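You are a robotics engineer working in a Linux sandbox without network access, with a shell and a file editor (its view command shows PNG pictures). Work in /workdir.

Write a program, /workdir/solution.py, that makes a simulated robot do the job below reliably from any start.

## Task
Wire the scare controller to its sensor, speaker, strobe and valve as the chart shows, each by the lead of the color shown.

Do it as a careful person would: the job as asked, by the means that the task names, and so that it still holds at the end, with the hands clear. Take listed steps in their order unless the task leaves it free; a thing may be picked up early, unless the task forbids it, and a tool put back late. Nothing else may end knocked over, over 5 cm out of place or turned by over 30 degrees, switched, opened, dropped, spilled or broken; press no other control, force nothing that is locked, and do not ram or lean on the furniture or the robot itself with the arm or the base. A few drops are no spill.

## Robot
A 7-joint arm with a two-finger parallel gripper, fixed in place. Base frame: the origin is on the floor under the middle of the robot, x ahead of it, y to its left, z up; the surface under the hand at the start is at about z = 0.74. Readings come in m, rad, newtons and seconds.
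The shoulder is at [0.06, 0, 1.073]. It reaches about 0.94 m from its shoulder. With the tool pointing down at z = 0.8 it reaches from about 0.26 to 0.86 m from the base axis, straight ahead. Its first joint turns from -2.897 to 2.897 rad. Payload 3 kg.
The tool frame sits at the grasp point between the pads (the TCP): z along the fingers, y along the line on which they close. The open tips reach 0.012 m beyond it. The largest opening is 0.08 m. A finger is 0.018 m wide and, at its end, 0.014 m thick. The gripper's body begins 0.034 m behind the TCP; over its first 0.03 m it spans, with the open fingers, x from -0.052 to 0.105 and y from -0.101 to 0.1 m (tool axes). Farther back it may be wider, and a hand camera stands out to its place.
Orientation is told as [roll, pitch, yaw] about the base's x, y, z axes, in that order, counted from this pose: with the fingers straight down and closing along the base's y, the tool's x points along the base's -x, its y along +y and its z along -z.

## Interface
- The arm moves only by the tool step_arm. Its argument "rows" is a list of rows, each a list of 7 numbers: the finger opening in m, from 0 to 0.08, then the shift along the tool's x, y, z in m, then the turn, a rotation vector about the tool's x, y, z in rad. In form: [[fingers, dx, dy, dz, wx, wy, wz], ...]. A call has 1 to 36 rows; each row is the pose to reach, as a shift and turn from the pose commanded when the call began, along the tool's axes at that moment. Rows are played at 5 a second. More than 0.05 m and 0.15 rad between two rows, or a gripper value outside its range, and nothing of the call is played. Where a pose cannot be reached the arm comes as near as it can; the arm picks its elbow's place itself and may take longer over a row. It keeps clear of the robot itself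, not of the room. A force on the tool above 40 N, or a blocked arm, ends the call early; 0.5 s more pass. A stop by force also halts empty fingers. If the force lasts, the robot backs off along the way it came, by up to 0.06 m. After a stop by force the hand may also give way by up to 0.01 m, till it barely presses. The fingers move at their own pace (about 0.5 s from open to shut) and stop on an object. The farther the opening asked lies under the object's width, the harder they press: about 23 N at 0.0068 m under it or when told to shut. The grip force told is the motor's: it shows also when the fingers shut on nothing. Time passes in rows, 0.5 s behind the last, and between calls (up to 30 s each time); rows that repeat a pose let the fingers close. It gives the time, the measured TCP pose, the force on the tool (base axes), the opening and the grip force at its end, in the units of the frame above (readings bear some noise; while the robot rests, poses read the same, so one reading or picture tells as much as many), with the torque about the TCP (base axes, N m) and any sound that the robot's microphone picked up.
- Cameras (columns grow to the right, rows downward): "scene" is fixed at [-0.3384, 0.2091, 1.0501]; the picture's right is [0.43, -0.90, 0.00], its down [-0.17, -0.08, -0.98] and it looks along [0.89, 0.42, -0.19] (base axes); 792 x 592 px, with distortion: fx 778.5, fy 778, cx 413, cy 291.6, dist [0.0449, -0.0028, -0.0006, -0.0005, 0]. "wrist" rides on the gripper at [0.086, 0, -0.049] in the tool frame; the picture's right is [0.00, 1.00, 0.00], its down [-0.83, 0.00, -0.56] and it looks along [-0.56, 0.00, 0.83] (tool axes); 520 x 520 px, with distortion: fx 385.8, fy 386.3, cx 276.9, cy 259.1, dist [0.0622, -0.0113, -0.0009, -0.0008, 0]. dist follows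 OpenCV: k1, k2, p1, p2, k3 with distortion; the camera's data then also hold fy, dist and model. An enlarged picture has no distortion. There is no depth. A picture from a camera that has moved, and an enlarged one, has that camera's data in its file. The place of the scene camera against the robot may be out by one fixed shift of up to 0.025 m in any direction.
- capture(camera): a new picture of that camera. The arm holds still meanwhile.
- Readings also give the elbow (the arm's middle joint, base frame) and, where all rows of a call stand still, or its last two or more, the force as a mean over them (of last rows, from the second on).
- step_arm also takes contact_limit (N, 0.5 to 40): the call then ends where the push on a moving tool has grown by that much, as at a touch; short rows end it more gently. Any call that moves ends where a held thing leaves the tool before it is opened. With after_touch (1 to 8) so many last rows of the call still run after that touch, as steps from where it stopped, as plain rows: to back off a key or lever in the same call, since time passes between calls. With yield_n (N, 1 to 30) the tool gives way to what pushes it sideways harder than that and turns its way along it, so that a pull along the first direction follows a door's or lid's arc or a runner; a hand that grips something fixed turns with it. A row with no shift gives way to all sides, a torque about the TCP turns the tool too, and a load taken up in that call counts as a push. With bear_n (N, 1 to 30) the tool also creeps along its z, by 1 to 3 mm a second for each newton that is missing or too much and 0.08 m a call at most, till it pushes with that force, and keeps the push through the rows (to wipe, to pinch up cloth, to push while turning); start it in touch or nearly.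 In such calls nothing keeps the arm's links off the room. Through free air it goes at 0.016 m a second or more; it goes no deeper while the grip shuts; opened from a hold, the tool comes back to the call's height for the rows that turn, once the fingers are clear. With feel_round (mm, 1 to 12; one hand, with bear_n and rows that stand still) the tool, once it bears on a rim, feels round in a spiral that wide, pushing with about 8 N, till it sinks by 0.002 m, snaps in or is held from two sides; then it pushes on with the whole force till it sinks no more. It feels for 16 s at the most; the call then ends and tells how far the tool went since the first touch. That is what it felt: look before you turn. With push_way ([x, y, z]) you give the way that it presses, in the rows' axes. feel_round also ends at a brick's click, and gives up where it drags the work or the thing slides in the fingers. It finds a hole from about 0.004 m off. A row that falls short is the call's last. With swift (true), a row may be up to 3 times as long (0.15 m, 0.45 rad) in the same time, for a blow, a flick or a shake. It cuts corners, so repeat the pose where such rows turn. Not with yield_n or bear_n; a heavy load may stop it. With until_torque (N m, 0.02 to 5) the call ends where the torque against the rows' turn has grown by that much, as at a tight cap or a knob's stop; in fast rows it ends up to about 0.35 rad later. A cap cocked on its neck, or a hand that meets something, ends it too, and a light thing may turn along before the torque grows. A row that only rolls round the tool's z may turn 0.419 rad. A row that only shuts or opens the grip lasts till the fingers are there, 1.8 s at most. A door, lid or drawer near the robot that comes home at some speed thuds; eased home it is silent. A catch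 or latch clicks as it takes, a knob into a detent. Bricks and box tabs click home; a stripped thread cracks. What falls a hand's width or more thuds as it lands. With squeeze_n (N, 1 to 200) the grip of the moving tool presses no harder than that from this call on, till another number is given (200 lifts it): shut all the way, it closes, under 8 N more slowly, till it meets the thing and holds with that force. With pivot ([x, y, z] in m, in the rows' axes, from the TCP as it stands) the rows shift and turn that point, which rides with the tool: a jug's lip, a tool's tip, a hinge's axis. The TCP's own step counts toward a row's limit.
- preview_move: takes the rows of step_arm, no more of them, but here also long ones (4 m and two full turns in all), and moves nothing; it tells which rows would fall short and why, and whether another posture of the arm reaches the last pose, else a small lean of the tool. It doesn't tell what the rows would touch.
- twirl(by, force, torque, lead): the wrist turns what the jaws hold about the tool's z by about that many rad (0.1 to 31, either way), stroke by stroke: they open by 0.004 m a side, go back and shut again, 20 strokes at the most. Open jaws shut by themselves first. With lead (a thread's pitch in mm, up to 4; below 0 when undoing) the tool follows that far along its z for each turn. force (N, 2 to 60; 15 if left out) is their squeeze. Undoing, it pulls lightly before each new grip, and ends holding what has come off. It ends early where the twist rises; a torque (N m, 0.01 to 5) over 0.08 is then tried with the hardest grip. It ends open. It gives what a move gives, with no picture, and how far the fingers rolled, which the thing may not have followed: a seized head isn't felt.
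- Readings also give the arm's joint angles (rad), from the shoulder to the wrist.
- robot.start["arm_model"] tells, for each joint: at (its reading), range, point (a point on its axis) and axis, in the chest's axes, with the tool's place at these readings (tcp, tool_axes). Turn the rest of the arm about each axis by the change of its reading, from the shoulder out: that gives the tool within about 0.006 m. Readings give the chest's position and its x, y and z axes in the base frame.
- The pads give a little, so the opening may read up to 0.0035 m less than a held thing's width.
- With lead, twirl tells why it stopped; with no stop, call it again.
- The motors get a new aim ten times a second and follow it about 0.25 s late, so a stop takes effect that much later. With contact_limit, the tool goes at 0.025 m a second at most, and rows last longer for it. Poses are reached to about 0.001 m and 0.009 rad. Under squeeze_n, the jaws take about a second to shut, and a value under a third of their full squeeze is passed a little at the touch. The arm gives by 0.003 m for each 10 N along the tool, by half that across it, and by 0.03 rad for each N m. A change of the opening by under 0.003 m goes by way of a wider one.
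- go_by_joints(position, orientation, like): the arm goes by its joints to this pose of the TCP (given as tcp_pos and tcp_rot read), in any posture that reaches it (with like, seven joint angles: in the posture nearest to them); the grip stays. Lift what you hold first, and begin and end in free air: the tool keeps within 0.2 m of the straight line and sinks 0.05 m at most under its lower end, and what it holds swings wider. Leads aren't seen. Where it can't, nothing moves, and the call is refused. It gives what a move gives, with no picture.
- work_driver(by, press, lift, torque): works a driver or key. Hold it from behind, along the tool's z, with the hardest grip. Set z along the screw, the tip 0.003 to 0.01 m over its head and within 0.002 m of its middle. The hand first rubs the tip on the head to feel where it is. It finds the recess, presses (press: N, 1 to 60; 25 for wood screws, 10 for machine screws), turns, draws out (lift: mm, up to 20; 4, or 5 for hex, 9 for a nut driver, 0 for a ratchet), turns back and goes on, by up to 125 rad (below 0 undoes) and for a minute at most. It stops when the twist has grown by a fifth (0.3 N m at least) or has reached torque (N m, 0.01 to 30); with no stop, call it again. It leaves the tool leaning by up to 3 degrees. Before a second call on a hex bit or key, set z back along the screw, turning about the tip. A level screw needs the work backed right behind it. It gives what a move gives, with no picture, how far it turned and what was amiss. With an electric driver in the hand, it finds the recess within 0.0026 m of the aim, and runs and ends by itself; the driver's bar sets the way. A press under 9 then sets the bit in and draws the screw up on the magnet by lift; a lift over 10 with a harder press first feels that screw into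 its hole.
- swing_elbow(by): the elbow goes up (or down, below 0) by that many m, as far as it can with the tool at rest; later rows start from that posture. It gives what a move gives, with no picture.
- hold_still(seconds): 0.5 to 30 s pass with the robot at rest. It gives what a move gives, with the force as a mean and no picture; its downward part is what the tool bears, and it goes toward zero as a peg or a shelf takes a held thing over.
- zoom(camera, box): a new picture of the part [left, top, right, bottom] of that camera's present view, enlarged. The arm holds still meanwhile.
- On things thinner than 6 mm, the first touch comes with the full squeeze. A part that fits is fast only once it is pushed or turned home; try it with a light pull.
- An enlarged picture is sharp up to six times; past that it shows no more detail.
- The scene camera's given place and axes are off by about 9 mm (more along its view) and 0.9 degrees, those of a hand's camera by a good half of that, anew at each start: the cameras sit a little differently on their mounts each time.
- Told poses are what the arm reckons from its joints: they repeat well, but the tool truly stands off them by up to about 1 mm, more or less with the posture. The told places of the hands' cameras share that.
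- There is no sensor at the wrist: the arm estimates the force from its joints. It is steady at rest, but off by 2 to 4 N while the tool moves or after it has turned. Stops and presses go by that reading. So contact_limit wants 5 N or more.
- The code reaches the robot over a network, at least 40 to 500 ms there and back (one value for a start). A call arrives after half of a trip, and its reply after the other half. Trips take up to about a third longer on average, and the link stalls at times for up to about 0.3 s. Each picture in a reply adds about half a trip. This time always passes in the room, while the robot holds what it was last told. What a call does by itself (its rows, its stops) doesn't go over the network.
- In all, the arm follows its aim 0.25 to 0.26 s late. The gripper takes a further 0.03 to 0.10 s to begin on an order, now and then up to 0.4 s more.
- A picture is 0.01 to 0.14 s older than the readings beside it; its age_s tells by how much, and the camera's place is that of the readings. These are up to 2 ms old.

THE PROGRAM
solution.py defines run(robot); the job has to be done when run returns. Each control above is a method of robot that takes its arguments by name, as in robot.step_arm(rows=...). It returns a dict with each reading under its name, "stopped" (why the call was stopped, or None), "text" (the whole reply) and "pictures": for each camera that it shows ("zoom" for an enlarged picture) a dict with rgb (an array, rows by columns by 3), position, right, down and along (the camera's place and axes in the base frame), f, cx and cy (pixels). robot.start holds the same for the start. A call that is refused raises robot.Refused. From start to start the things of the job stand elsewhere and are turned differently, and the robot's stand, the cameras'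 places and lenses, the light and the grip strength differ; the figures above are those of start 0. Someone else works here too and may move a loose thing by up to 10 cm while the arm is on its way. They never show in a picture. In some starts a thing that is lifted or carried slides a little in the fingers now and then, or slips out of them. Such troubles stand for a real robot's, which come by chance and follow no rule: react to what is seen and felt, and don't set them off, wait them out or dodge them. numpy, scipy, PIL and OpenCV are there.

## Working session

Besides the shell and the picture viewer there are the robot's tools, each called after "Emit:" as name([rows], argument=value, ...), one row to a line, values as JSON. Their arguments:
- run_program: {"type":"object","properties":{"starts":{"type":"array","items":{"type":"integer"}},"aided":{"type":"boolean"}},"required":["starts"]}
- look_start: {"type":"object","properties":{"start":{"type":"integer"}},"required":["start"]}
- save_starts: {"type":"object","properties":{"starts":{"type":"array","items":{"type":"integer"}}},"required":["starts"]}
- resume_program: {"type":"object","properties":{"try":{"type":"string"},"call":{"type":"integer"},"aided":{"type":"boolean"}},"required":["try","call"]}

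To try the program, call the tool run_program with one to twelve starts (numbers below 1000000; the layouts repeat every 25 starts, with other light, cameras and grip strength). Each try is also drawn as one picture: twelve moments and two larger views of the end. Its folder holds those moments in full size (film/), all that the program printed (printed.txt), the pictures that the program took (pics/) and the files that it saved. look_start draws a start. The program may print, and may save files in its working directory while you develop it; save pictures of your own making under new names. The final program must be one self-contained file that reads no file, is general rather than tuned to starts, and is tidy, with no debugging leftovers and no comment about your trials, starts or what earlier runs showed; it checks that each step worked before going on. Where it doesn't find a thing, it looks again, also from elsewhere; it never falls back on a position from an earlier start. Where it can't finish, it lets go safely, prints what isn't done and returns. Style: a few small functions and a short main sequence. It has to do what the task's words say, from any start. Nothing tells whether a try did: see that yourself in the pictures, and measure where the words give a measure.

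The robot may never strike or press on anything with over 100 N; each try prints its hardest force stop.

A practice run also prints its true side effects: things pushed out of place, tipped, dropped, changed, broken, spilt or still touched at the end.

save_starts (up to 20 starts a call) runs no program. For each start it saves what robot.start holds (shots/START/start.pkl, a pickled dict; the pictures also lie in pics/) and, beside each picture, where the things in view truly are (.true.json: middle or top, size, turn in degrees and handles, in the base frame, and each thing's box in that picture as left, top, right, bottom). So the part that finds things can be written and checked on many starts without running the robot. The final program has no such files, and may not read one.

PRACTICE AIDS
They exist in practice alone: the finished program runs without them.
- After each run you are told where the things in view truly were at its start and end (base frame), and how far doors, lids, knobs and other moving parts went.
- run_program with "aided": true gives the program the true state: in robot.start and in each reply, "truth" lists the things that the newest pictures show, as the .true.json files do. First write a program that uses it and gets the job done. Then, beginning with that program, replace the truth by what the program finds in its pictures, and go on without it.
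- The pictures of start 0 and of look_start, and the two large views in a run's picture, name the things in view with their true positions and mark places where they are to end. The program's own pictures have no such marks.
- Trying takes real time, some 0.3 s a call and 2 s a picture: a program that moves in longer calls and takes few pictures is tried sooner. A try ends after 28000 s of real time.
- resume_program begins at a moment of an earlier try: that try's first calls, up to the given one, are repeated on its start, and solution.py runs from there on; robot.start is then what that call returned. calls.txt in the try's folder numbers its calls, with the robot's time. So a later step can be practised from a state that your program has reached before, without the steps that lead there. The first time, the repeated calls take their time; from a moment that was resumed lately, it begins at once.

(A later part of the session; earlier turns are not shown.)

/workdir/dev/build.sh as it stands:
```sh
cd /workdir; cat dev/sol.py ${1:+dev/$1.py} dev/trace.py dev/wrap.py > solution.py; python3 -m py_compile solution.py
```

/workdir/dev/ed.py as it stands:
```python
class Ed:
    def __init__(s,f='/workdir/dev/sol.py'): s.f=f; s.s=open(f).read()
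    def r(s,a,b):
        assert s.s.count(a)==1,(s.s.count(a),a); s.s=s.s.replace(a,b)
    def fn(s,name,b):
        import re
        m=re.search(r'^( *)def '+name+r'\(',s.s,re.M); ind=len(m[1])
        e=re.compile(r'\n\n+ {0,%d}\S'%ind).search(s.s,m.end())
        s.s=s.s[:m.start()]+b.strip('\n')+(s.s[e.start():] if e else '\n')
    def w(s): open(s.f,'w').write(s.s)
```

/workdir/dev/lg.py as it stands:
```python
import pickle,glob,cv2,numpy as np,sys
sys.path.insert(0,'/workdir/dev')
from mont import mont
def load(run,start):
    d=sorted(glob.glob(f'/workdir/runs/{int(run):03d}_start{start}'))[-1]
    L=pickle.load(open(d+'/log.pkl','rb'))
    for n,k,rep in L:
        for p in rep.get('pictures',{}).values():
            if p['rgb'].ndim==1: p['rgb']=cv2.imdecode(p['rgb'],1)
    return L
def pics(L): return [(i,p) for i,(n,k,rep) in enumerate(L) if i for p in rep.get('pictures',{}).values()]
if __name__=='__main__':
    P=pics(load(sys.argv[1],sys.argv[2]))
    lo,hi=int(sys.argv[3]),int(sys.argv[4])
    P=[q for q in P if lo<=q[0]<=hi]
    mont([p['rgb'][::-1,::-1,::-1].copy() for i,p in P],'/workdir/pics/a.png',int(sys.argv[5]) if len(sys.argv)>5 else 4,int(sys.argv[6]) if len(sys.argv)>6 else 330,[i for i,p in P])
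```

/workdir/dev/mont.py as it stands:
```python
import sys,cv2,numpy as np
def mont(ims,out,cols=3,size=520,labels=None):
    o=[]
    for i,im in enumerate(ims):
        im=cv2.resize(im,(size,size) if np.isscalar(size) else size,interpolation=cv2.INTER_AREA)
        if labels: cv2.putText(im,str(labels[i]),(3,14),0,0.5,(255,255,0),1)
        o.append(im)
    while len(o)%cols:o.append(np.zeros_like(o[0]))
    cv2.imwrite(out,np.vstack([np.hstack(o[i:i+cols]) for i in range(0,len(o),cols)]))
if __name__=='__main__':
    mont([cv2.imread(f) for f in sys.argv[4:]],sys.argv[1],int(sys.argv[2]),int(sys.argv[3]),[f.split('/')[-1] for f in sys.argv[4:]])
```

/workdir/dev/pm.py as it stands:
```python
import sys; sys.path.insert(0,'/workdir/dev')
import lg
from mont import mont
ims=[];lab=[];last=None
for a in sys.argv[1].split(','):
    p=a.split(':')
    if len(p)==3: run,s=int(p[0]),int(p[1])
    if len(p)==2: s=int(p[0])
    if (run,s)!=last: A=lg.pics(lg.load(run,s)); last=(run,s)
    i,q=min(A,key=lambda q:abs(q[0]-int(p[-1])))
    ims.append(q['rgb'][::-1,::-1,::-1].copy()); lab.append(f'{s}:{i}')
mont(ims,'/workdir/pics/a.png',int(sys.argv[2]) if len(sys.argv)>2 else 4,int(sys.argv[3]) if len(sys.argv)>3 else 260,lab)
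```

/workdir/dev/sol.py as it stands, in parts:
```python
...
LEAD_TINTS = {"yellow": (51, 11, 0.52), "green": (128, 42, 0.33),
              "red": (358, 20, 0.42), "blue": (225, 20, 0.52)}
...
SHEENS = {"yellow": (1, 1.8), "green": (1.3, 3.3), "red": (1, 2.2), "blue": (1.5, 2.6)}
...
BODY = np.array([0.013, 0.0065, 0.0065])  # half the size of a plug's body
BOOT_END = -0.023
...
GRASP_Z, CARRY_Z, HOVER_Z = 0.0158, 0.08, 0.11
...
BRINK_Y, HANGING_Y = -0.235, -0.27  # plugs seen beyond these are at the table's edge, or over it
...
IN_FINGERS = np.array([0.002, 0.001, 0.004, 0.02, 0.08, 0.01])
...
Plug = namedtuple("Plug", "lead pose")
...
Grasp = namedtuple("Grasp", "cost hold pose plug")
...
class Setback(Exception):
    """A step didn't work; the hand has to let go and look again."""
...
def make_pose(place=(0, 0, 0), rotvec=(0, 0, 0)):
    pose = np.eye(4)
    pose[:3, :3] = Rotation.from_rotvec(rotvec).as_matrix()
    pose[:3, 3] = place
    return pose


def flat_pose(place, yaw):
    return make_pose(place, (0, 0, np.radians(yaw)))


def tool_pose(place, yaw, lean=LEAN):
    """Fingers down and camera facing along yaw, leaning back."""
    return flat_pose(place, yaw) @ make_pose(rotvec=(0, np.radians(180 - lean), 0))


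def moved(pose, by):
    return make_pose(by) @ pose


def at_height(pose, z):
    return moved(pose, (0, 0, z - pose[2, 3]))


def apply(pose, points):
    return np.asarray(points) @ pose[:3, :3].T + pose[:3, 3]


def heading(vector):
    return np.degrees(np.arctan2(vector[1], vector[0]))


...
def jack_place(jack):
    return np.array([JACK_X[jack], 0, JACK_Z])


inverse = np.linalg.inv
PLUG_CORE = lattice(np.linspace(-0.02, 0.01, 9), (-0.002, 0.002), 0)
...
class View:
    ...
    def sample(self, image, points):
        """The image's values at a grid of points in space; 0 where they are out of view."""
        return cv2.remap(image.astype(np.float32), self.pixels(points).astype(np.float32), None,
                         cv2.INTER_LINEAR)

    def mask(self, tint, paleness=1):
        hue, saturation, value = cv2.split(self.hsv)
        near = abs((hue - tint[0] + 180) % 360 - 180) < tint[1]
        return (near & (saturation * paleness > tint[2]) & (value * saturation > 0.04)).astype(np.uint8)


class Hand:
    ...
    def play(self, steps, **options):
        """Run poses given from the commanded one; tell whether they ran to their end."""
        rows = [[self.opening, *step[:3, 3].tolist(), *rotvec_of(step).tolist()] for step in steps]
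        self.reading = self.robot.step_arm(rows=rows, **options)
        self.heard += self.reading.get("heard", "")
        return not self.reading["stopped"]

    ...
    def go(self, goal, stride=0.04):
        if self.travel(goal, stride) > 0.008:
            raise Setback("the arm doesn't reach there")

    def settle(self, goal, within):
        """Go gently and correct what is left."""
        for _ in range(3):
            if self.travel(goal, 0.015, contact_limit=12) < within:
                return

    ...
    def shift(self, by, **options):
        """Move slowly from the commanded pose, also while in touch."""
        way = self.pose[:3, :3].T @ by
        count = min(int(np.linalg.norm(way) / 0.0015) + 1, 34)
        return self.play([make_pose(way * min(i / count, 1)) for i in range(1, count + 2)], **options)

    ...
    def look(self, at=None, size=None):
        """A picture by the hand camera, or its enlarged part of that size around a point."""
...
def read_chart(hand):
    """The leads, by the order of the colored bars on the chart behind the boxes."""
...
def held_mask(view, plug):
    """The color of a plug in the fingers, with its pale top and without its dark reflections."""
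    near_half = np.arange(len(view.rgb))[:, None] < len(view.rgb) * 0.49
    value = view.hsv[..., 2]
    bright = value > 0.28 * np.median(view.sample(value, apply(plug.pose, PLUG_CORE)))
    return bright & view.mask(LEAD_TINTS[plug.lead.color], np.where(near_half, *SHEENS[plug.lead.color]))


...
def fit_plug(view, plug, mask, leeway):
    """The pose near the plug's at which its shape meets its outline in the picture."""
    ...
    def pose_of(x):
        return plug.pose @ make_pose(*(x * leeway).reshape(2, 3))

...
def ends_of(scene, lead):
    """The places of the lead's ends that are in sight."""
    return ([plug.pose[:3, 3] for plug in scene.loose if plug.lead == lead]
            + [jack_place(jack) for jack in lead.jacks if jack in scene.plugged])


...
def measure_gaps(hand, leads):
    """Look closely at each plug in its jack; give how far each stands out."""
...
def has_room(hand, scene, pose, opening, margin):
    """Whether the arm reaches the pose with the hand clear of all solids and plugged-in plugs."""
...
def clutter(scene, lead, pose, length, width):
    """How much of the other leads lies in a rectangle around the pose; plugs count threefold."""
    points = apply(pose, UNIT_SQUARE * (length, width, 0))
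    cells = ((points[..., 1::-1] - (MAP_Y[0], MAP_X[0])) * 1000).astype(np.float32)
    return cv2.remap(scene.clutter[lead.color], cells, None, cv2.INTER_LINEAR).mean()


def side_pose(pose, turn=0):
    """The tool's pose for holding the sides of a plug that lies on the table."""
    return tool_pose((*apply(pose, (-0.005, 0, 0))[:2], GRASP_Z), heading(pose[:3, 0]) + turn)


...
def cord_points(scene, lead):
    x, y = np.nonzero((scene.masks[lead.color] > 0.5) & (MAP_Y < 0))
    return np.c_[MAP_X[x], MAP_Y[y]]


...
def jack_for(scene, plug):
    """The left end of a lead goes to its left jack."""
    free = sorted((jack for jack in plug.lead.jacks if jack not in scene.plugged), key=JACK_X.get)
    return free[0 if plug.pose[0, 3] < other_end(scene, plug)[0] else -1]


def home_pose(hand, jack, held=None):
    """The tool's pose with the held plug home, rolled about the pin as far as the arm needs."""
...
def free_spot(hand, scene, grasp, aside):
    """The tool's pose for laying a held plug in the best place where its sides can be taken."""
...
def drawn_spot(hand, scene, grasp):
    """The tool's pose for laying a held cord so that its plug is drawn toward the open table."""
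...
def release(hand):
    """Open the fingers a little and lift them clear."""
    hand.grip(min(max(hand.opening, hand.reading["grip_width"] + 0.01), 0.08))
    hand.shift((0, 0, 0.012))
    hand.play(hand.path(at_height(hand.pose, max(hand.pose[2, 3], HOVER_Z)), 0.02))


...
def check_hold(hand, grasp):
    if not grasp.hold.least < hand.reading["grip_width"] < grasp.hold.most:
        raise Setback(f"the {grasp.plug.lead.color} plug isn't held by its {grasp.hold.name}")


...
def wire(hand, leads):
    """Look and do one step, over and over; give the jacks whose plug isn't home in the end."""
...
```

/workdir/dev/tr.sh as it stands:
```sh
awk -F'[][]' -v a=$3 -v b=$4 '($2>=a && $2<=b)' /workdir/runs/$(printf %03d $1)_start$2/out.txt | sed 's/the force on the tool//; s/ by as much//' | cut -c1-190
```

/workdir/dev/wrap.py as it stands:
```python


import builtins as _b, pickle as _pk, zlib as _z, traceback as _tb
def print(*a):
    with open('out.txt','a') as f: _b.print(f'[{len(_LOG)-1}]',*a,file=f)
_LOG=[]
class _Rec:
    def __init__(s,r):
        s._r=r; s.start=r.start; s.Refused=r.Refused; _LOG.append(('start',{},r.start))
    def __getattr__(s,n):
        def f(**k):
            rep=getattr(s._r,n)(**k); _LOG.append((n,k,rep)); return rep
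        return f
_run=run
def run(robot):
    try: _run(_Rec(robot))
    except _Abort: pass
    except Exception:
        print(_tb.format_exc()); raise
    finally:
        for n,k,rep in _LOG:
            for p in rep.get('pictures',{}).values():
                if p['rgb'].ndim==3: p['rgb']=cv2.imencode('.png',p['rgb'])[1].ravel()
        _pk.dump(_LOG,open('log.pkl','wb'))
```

```bash
cd /workdir/dev && cat held.py; cat ld.py; sh tr.sh 20 53 294 307 | cut -c1-150;  sh tr.sh 20 53 326 331 | cut -c1-150; python3 pm.py 20:53:263,305,326,354,438,18:26:355 3 400
```

```text
# collect held-plug pictures: (run,start,call,color,jack,view,handpose,pushok,fit text)
from ld import *
import re,glob,os
def collect(run):
    out=[]
    for d in sorted(glob.glob('/workdir/runs/%03d_start*'%run)):
        s=int(d.split('start')[-1]); 
        if not os.path.exists(d+'/cal.pkl'): continue
        L,h,V=ld(run,s)
        lines=open(d+'/out.txt').read().split('\n')
        ch=[(int(l[1:l.index(']')]),l.split()) for l in lines if 'CHOOSE' in l]
        for i,(n,k,r) in enumerate(L):
            if n=='zoom' and L[i-1][0]=='step_arm' and L[i-1][1]['rows'][0][0]==0:
                c=[w for j,w in ch if j<i][-1]
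                h.reading=L[i-1][2]
                nxt=[l for l in lines if l.startswith('[') and int(l[1:l.index(']')])>=i and ('PUSH' in l or 'Setback' in l)]
                out.append(dict(run=run,s=s,i=i,color=c[2],jack=re.search(r'cost \S+ ([^[]*)',' '.join(c))[1].strip(),view=V(i),pose=h.pose,res=nxt[0] if nxt else ''))
    return out
if __name__=='__main__':
    import sys
    for run in sys.argv[1:]:
        o=collect(int(run)); 
        for q in o: q['view'].rgb=q['view'].rgb.astype(np.float16); q['view'].hsv=None
        pickle.dump(o,open(f'/workdir/dev/held{int(run)}.pkl','wb')); print(len(o))
def get(*runs):
    o=[]
    for run in runs: o+=pickle.load(open(f'/workdir/dev/held{run}.pkl','rb'))
    for q in o:
        v=q['view']; v.rgb=v.rgb.astype(np.float32); v.hsv=cv2.cvtColor(cv2.GaussianBlur(v.rgb,(0,0),.8),cv2.COLOR_RGB2HSV)
    return o
import sys,pickle,glob; sys.path.insert(0,'/workdir/dev')
import lg
from sol import *
from mont import mont
leads=[Lead(c,*r) for c,r in zip(['yellow','green','red','blue'],CHART_ROWS)]
def ld(run,s):
    L=lg.load(run,s)
    class R: start=L[0][2]
    h=Hand(R); h.origin,h.mount_error,h.gains=pickle.load(open(f'/workdir/runs/{run:03d}_start{s}/cal.pkl','rb'))
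    V=lambda i:h.placed(list(L[i][2]['pictures'].values())[0])
    return L,h,V
def show(ims,name='a'):
    cv2.imwrite(f'/workdir/pics/{name}.png',(np.clip(ims,0,1)[...,::-1]*255).astype(np.uint8))
[294] SCENE t=642 y(114,-215,10) y(-243,-176,170) g(210,-123,40) r(197,-179,10) r(-165,-214,180) {'AUDIO': 0, 'OUT 2': 0, 'VALVE': 0}
[294] CHOOSE green sides [ 206. -126.   16.] yaw 40 cost -0.51 SPEAKER [1, 2, 2, 3]
[295]    mv [ 204.3 -127.   108.6] yaw 40  F [-0.6, 4.7, 0.5] w 0.024  
[296]   fit green [ 209.2 -124.     7.7] hd 35 d [-1.3 -0.3  1.2] [ 1.7 -0.6 -5. ]
[297]    mv [ 206.  -130.5   41.7] yaw 35  F [-1.1, 5.8, 1.0] w 0.024  
[298]    mv [ 205.  -127.1   32.1] yaw 35  F [-0.9, -0.7, 0.7] w 0.024  
[299]    mv [ 204.9 -127.5   15.5] yaw 35  F [1.5, 1.2, 0.5] w 0.024  
[300]    mv [ 205.  -127.5   15.6] yaw 35  F [1.5, 1.9, 1.2] w 0.0128  
[301]    mv [ 205.  -127.5   15.6] yaw 35  F [1.3, 1.4, 1.0] w 0.0125  
[302]    mv [ 193.2 -135.8   79.9] yaw 35  F [1.2, 0.4, -0.7] w 0.0125  
[303]    mv [150.2 -80.4  80.5] yaw 90  F [1.0, -2.3, -1.2] w 0.0125  
[304]    mv [149.7 -50.5  43.1] yaw 90  F [1.0, -1.8, -1.5] w 0.0125  
[305]   fit green [149.5 -45.8  43.1] hd 90 d [-0.7  0.1  7.9] [ 0.1  5.5 -0.1]
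[306]    mv [150.2 -37.6  36. ] yaw 90  F [0.3, -0.6, 0.2] w 0.0125  
[307]    mv [150.6 -28.   35.7] yaw 90 row 12:  changed  F [-0.6, -2.6, 0.4] w 0.0125  
[307] PUSH False [  0.5 -10.3   0.2]
[326]   fit green [148.4 -33.7  35.7] hd 90 d [ 0.8 -0.1  0.3] [ 0.1 -1.7  0. ]
[327]    mv [149.2 -37.1  39.9] yaw 90  F [0.3, 0.2, -1.0] w 0.0125  
[328]    mv [150.2 -36.7  40. ] yaw 90  F [0.1, -0.9, -0.6] w 0.0125  
[329]    mv [150.  -21.1  40. ] yaw 90 row 14:  changed  F [-0.1, 0.5, 0.6] w 0.0125  
[330]    mv [150.1 -19.5  39.9] yaw 90 row 8:  changed a F [0.0, -0.9, 0.4] w 0.0125  
[330] PUSH False [ 0.2 -2.7  0.3]
[331]    mv [150.  -38.5  39.7] yaw 90  F [-0.2, 0.1, 0.1] w 0.0125  
```

View /workdir/pics/a.png

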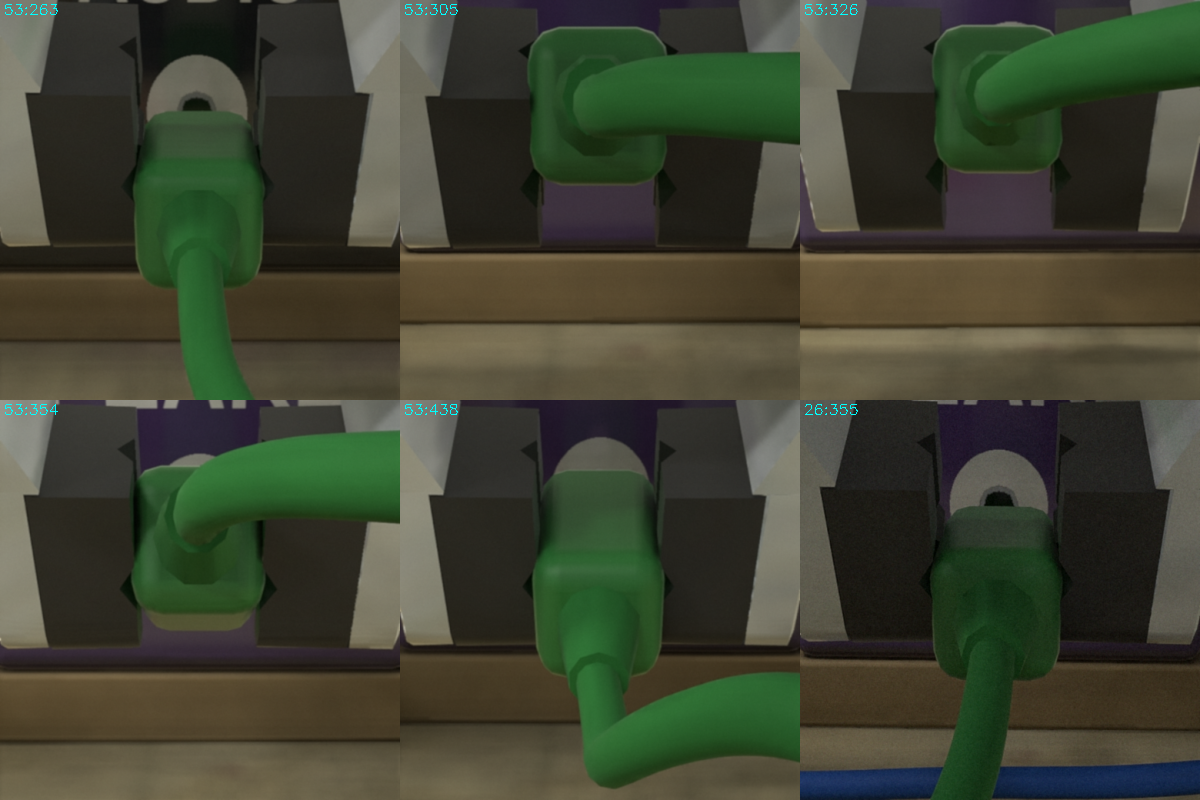

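```bash
cd /workdir/dev && cat > ins.py <<'E'
import re,glob,sys,numpy as np
rows=[]
for run in sys.argv[1:]:
  for d in sorted(glob.glob('/workdir/runs/%03d_start*'%int(run))):
    cur=None
    for l in open(d+'/out.txt'):
        if 'CHOOSE' in l:
            cur=dict(id=d[-11:].replace('_start',':')+l.split()[0],col=l.split()[2],fits=[],push=[],gz=None,last=None); rows.append(cur)
        elif cur is None: continue
        elif ' fit ' in l:
            v=[np.array(x.split(),float) for x in re.findall(r'\[([^\]]*)\]',l)[1:]]; cur['fits'].append(v)
        elif 'PRESS' in l: cur=None
        elif 'PUSH' in l: cur['push'].append(('True' in l,np.array(re.findall(r'\[([^\]]*)\]',l)[1].split(),float),cur['last']))
        elif ' mv ' in l:
            p=np.array(re.findall(r'\[([^\]]*)\]',l)[1].split(),float); w=float(re.search(r' w (\S+)',l)[1]); cur['last']=p
            if w<0.014 and p[2]<35 and len(cur['fits'])==1: cur['gz']=p[2]
rows=[r for r in rows if len(r['fits'])>1]
ok=[r for r in rows if r['push'] and r['push'][0][0]]
print(len(rows),len(ok))
A=np.array([[r['gz'],r['fits'][0][0][2],*r['fits'][1][1],r['fits'][1][2][1],r['push'][0][1][1],r['push'][0][2][1]] for r in ok])
np.set_printoptions(precision=1,suppress=True,linewidth=150)
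print('gz tablez dx dy dz pitch over handy'); print(np.percentile(A,[0,1,5,50,95,99,100],axis=0))
for r in rows:
    if r not in [] and not (r['push'] and r['push'][0][0]): print(r['id'],r['col'],r['gz'],r['fits'][0][0][2],r['fits'][1][1],r['fits'][1][2][1],[(int(a),b[1]) for a,b,c in r['push']].__str__().replace('np.float64',''))
E
python3 ins.py 17 18 19 20
```

```text
385 378
gz tablez dx dy dz pitch over handy
[[ 14.8   3.3  -5.3  -1.   -2.6 -11.   -0.6 -23.6]
 [ 15.    3.4  -3.2  -0.8  -1.3  -5.4   0.5 -19.8]
 [ 15.3   3.8  -0.6  -0.6  -1.   -2.3   1.  -18.8]
 [ 16.1   5.5   0.8   0.   -0.2   0.6   2.2 -17. ]
 [ 19.2   6.4   3.1   0.8   0.7   2.2   3.4 -14.9]
 [ 23.3   6.6   4.2   0.9   2.9   7.4   3.8 -12.6]
 [ 24.8   8.4   7.3   1.5   6.9  11.7   6.4 -11. ]]
018:26[345] green 16.1 5.1 [ 0.2 -0.7 -1.1] 7.5 [(0, (-11.9)), (0, (-11.4)), (0, (-10.3)), (1, (2.7))]
018:46[277] red 15.7 5.2 [-1.4  0.2  3.8] 7.5 [(0, (-6.1)), (1, (1.1))]
019:58[207] blue 23.4 5.1 [-8.   0.1 -0.4] 1.2 []
020:53[294] green 15.6 7.7 [-0.7  0.1  7.9] 5.5 [(0, (-10.3)), (0, (-10.9)), (0, (-11.2)), (0, (-11.6)), (0, (-12.3)), (0, (-2.7)), (0, (-11.6))]
020:53[343] green 16.0 5.5 [ 1.5 -0.4  5.6] 7.3 [(0, (-10.4)), (0, (-11.7)), (0, (-12.4)), (0, (-12.1)), (0, (-12.2)), (0, (-3.5)), (0, (-11.4))]
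020:67[258] red 26.8 6.3 [ 0.4 -0.2  0.1] 1.2 [(0, (6.6)), (0, (-0.1)), (0, (0.2))]
020:72[220] yellow 18.9 5.8 [-5.1 -0.3 -1. ] 1.5 [(0, (1.1)), (0, (-0.1)), (0, (-0.3)), (0, (-0.5)), (0, (-12.1)), (0, (-12.5)), (0, (-12.0))]
```

```bash
cd /workdir/dev && python3 -m black --version; python3 -m pyflakes --version; python3 -m pycodestyle --version; awk 'length>100 {print NR": "$0}' sol.py
```

```text
161:         return (near & (saturation * paleness > tint[2]) & (value * saturation > 0.04)).astype(np.uint8)
250:         return self.play([make_pose(way * min(i / count, 1)) for i in range(1, count + 2)], **options)
365:         hand.origin, hand.mount_error = rough @ make_pose(x[:3], (0, 0, x[3])), make_pose(x[4:7], x[7:])
428:     radius = np.interp(points[..., 0], (BOOT_END - 0.001, BOOT_END, -BODY[0]), (0.002, 0.0028, 0.004))
438:     return bright & view.mask(LEAD_TINTS[plug.lead.color], np.where(near_half, *SHEENS[plug.lead.color]))
476:     if (abs(fit.fun[:-6]) < 0.7).sum() < max(40, 0.45 * len(near)) or view.sample(mask, inside).mean() < 0.5:
506:     masks = {color: off_tray * np.max([view.sample(view.mask(tint), table) for view in views], axis=0)
548:         gaps[jack] = -ys[np.argmin(view.sample(view.mask(LEAD_TINTS[colors[jack]]), top).mean(0) > 0.5)]
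591:         yield Grasp(1 + abs(turn) / 40, REVERSED, side_pose(plug.pose @ flat_pose((0, 0, 0), 180), turn), plug)
592:     for side, turn, lean, back in product((-90, 90), (0, -8, 8, -16, 16, -28, 28, -48, 48), (LEAN, 25), (0.005, 0.008)):
594:         place = apply(flat_pose((*plug.pose[:2, 3], 0.0225 if abs(turn) < 40 else GRASP_Z), yaw), (-back, 0, 0))
611:         if len(near) > 40 and spread[1] < 0.22 * spread[0] and -0.235 < point[1] < -0.07 and distance < 0.24:
653:         pose = flat_pose(jack_place(jack), 90) @ make_pose((-BODY[0], 0, 0), (-roll, 0, 0)) @ inverse(held)
672:     ys = {lead: cord_points(scene, lead)[:, 1] for lead in leads if not count[lead] and ends_of(scene, lead)}
708:             return min(steps, key=lambda step: step.grasp.cost + history[lead, step.grasp.hold] ** 2 / 2)
716:     cost = (10 * clutter(scene, plug.lead, spot, 0.06, 0.06) + 3 * clutter(scene, plug.lead, spot, 0.04, 0.016)
717:             + 2 * np.linalg.norm(place - plug.pose[:3, 3]) - 2 * spot[:3, 0] @ (place - anchor) / length)
739:                 has_room(hand, scene, side_pose(spot, turn), SIDES.opening, 0.015) for turn in (-15, 15)):
758:         if np.linalg.norm(pose[:3, 3] - anchor) < tether and has_room(hand, scene, pose, CORD.opening, 0.008):
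812:     spot = drawn_spot(hand, scene, grasp) if grasp.hold == CORD else free_spot(hand, scene, grasp, aside)
821:     """Push till the jack resists, and once more if the pin is in; tell whether the plug snapped in."""
832:     held = inverse(hand.pose) @ flat_pose((*lying[:2, 3], max(lying[2, 3], BODY[2])), heading(-hand.pose[:3, 0]))
917:         print("Not plugged in: " + ", ".join(missing) if missing else "All four leads are plugged in.")
python3.13: No module named black
python3.13: No module named pyflakes
python3.13: No module named pycodestyle
```

```bash
cd /workdir/dev && python3 - <<'E'
from ed import *
e=Ed()
# --- small tidying
e.r('''        return (near & (saturation * paleness > tint[2]) & (value * saturation > 0.04)).astype(np.uint8)''',
'''        vivid = (saturation * paleness > tint[2]) & (value * saturation > 0.04)
        return (near & vivid).astype(np.uint8)''')
e.r('''        self.heard = ""

''','\n')
e.r('''        self.heard += self.reading.get("heard", "")
''','')
e.r('''        return self.play([make_pose(way * min(i / count, 1)) for i in range(1, count + 2)], **options)''',
'''        steps = [make_pose(way * min(i / count, 1)) for i in range(1, count + 2)]
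        return self.play(steps, **options)''')
e.r('''        hand.origin, hand.mount_error = rough @ make_pose(x[:3], (0, 0, x[3])), make_pose(x[4:7], x[7:])''',
'''        hand.origin = rough @ make_pose(x[:3], (0, 0, x[3]))
        hand.mount_error = make_pose(x[4:7], x[7:])''')
e.r('''    radius = np.interp(points[..., 0], (BOOT_END - 0.001, BOOT_END, -BODY[0]), (0.002, 0.0028, 0.004))
    tail = np.maximum(np.linalg.norm(points[..., 1:], axis=-1) - radius, points[..., 0])''',
'''    along = points[..., 0]
    radius = np.interp(along, (BOOT_END - 0.001, BOOT_END, -BODY[0]), (0.002, 0.0028, 0.004))
    tail = np.maximum(np.linalg.norm(points[..., 1:], axis=-1) - radius, along)''')
e.r('''    return bright & view.mask(LEAD_TINTS[plug.lead.color], np.where(near_half, *SHEENS[plug.lead.color]))''',
'''    paleness = np.where(near_half, *SHEENS[plug.lead.color])
    return bright & view.mask(LEAD_TINTS[plug.lead.color], paleness)''')
e.r('''    inside = apply(pose_of(x), PLUG_CORE)
    if (abs(fit.fun[:-6]) < 0.7).sum() < max(40, 0.45 * len(near)) or view.sample(mask, inside).mean() < 0.5:''',
'''    met = (abs(fit.fun[:-6]) < 0.7).sum()
    filled = view.sample(mask, apply(pose_of(x), PLUG_CORE)).mean()
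    if met < max(40, 0.45 * len(near)) or filled < 0.5:''')
e.r(', diff_step=None','')
e.r('''    masks = {color: off_tray * np.max([view.sample(view.mask(tint), table) for view in views], axis=0)''',
'''    masks = {color: off_tray * np.max([view.sample(view.mask(tint), table) for view in views], 0)''')
e.r('''        gaps[jack] = -ys[np.argmin(view.sample(view.mask(LEAD_TINTS[colors[jack]]), top).mean(0) > 0.5)]''',
'''        colored = view.sample(view.mask(LEAD_TINTS[colors[jack]]), top).mean(0) > 0.5
        gaps[jack] = -ys[np.argmin(colored)]''')
e.fn('plug_grasps','''
def plug_grasps(plug):
    """Ways to take a plug: by its sides, or by its ends with the fingers over pin and boot."""
    backward = plug.pose @ flat_pose((0, 0, 0), 180)
    for turn in (0, -12, 12):
        yield Grasp(abs(turn) / 40, SIDES, side_pose(plug.pose, turn), plug)
        yield Grasp(1 + abs(turn) / 40, REVERSED, side_pose(backward, turn), plug)
    turns = (0, -8, 8, -16, 16, -28, 28, -48, 48)
    for side, turn, lean, back in product((-90, 90), turns, (LEAN, 25), (0.005, 0.008)):
        yaw, z = heading(plug.pose[:3, 0]) + side + turn, OVER_PIN_Z if abs(turn) < 40 else GRASP_Z
        place = apply(flat_pose((*plug.pose[:2, 3], z), yaw), (-back, 0, 0))
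        cost = 1.1 + abs(turn) / 60 + (lean - LEAN) / 30 + (back - 0.005) * 80
        yield Grasp(cost, ENDS, tool_pose(place, yaw, lean), plug)
''')
e.r('GRASP_Z, CARRY_Z, HOVER_Z = 0.0158, 0.08, 0.11','CORD_Z, GRASP_Z, OVER_PIN_Z, DRAG_Z, CARRY_Z, HOVER_Z = 0.0135, 0.0158, 0.0225, 0.06, 0.08, 0.11')
e.r('''        if len(near) > 40 and spread[1] < 0.22 * spread[0] and -0.235 < point[1] < -0.07 and distance < 0.24:''',
'''        straight = len(near) > 40 and spread[1] < 0.22 * spread[0]
        if straight and BRINK_Y < point[1] < -0.07 and distance < 0.24:''')
e.r('(*near.mean(0), 0.0135)','(*near.mean(0), CORD_Z)')
e.r('''        pose = flat_pose(jack_place(jack), 90) @ make_pose((-BODY[0], 0, 0), (-roll, 0, 0)) @ inverse(held)''',
'''        seated = flat_pose(jack_place(jack), 90) @ make_pose((-BODY[0], 0, 0), (-roll, 0, 0))
        pose = seated @ inverse(held)''')
e.r('''    ys = {lead: cord_points(scene, lead)[:, 1] for lead in leads if not count[lead] and ends_of(scene, lead)}''',
'''    ys = {lead: cord_points(scene, lead)[:, 1]
          for lead in leads if not count[lead] and ends_of(scene, lead)}''')
e.r('''            return min(steps, key=lambda step: step.grasp.cost + history[lead, step.grasp.hold] ** 2 / 2)''',
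'''            return min(steps, key=lambda s: s.grasp.cost + history[lead, s.grasp.hold] ** 2 / 2)''')
e.r('''    cost = (10 * clutter(scene, plug.lead, spot, 0.06, 0.06) + 3 * clutter(scene, plug.lead, spot, 0.04, 0.016)
            + 2 * np.linalg.norm(place - plug.pose[:3, 3]) - 2 * spot[:3, 0] @ (place - anchor) / length)''',
'''    cost = (10 * clutter(scene, plug.lead, spot, 0.06, 0.06)
            + 3 * clutter(scene, plug.lead, spot, 0.04, 0.016)
            + 2 * np.linalg.norm(place - plug.pose[:3, 3])
            - 2 * spot[:3, 0] @ (place - anchor) / length)''')
e.r('''        if has_room(hand, scene, pose, grasp.hold.opening, 0.008) and all(
                has_room(hand, scene, side_pose(spot, turn), SIDES.opening, 0.015) for turn in (-15, 15)):''',
'''        if has_room(hand, scene, pose, grasp.hold.opening, 0.008) and all(
                has_room(hand, scene, side_pose(spot, turn), SIDES.opening, 0.015)
                for turn in (-15, 15)):''')
e.r('''        if np.linalg.norm(pose[:3, 3] - anchor) < tether and has_room(hand, scene, pose, CORD.opening, 0.008):''',
'''        slack = np.linalg.norm(pose[:3, 3] - anchor) < tether
        if slack and has_room(hand, scene, pose, CORD.opening, 0.008):''')
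e.r('''    spot = drawn_spot(hand, scene, grasp) if grasp.hold == CORD else free_spot(hand, scene, grasp, aside)
    hand.go(at_height(hand.pose, 0.06), 0.012)
    hand.go(at_height(spot, 0.06), 0.015)''',
'''    if grasp.hold == CORD:
        spot = drawn_spot(hand, scene, grasp)
    else:
        spot = free_spot(hand, scene, grasp, aside)
    hand.go(at_height(hand.pose, DRAG_Z), 0.012)
    hand.go(at_height(spot, DRAG_Z), 0.015)''')
e.fn('push_home','''
def push_home(hand, home):
    """Push till the jack resists, and harder if the pin is in; tell whether the plug snapped in."""
    for force in (15, 24):
        hand.shift((0, 0.035, 0), contact_limit=force)
        if "snap" in hand.reading.get("heard", ""):
            return True
        if (home - hand.pose)[1, 3] > 0.006:
            break
    return False
''')
e.fn('plug_in','''
def carry_to(hand, jack, plug):
    """Bring the plug just taken before the jack; give its likely pose in the tool's frame."""
    x, y, z = plug.pose[:3, 3]
    held = inverse(hand.pose) @ flat_pose((x, y, max(z, BODY[2])), heading(-hand.pose[:3, 0]))
    held[1, 3] = 0
    before = moved(home_pose(hand, jack, held), (0, -plug.lead.pin - 0.018, 0))
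    hand.go(at_height(moved(hand.pose, -0.015 * plug.pose[:3, 0]), CARRY_Z), 0.015)
    hand.go(at_height(moved(before, (0, -0.03, 0)), CARRY_Z), 0.02)
    hand.go(before, 0.01)
    return held


def measure_held(hand, lead, held):
    """See how the plug sits in the fingers; give its pose in the tool's frame."""
    plug = Plug(lead, hand.pose @ held)
    view = hand.look(plug.pose[:3, 3], 0.045)
    return inverse(hand.pose) @ fit_plug(view, plug, held_mask(view, plug), IN_FINGERS).pose


def plug_in(hand, scene, grasp):
    """Push the held plug home in its jack; where the pin misses the hole, try close by."""
    lead, jack = grasp.plug.lead, jack_for(scene, grasp.plug)
    held = carry_to(hand, jack, grasp.plug)
    for x, z in ((0, 0), (0, 2), (0, -2), (2, 0), (-2, 0), (0, 4), (0, -4)):
        check_hold(hand, grasp)
        held = measure_held(hand, lead, held)
        home = moved(home_pose(hand, jack, held), (x / 1000, 0, z / 1000))
        if not has_room(hand, scene, home, 2 * BODY[1], -0.001):
            raise Setback(f"the {lead.color} plug has slid too far in the fingers")
        hand.settle(moved(home, (0, -lead.pin - 0.006, 0)), 0.0007)
        if push_home(hand, home):
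            release(hand)
            return
        short = (home - hand.pose)[1, 3]
        hand.shift((0, short - lead.pin - 0.008, 0))
        if short < 0.005:  # the pin was in the hole, so it is the hold that is amiss
            break
    raise Setback(f"the {lead.color} plug doesn't go into {jack}")
''')
e.r('''            gaps = {jack: gap for jack, gap in measure_gaps(hand, leads).items() if gap > 0.00105}''',
'''            gaps = {jack: gap for jack, gap in measure_gaps(hand, leads).items() if gap > HOME_GAP}''')
e.r('''LEAN = 18''','''HOME_GAP = 0.00105  # the most that shows between a seated plug and its box
LEAN = 18''')
e.r('''        missing = wire(hand, read_chart(hand))
        print("Not plugged in: " + ", ".join(missing) if missing else "All four leads are plugged in.")''',
'''        missing = ", ".join(wire(hand, read_chart(hand)))
        print(f"Not plugged in: {missing}" if missing else "All four leads are plugged in.")''')
e.w()
E
awk 'length>100 {print NR": "$0}' sol.py; cp sol.py sol_v6.py; cd ..; sh dev/build.sh
```

```text
(no output)
```

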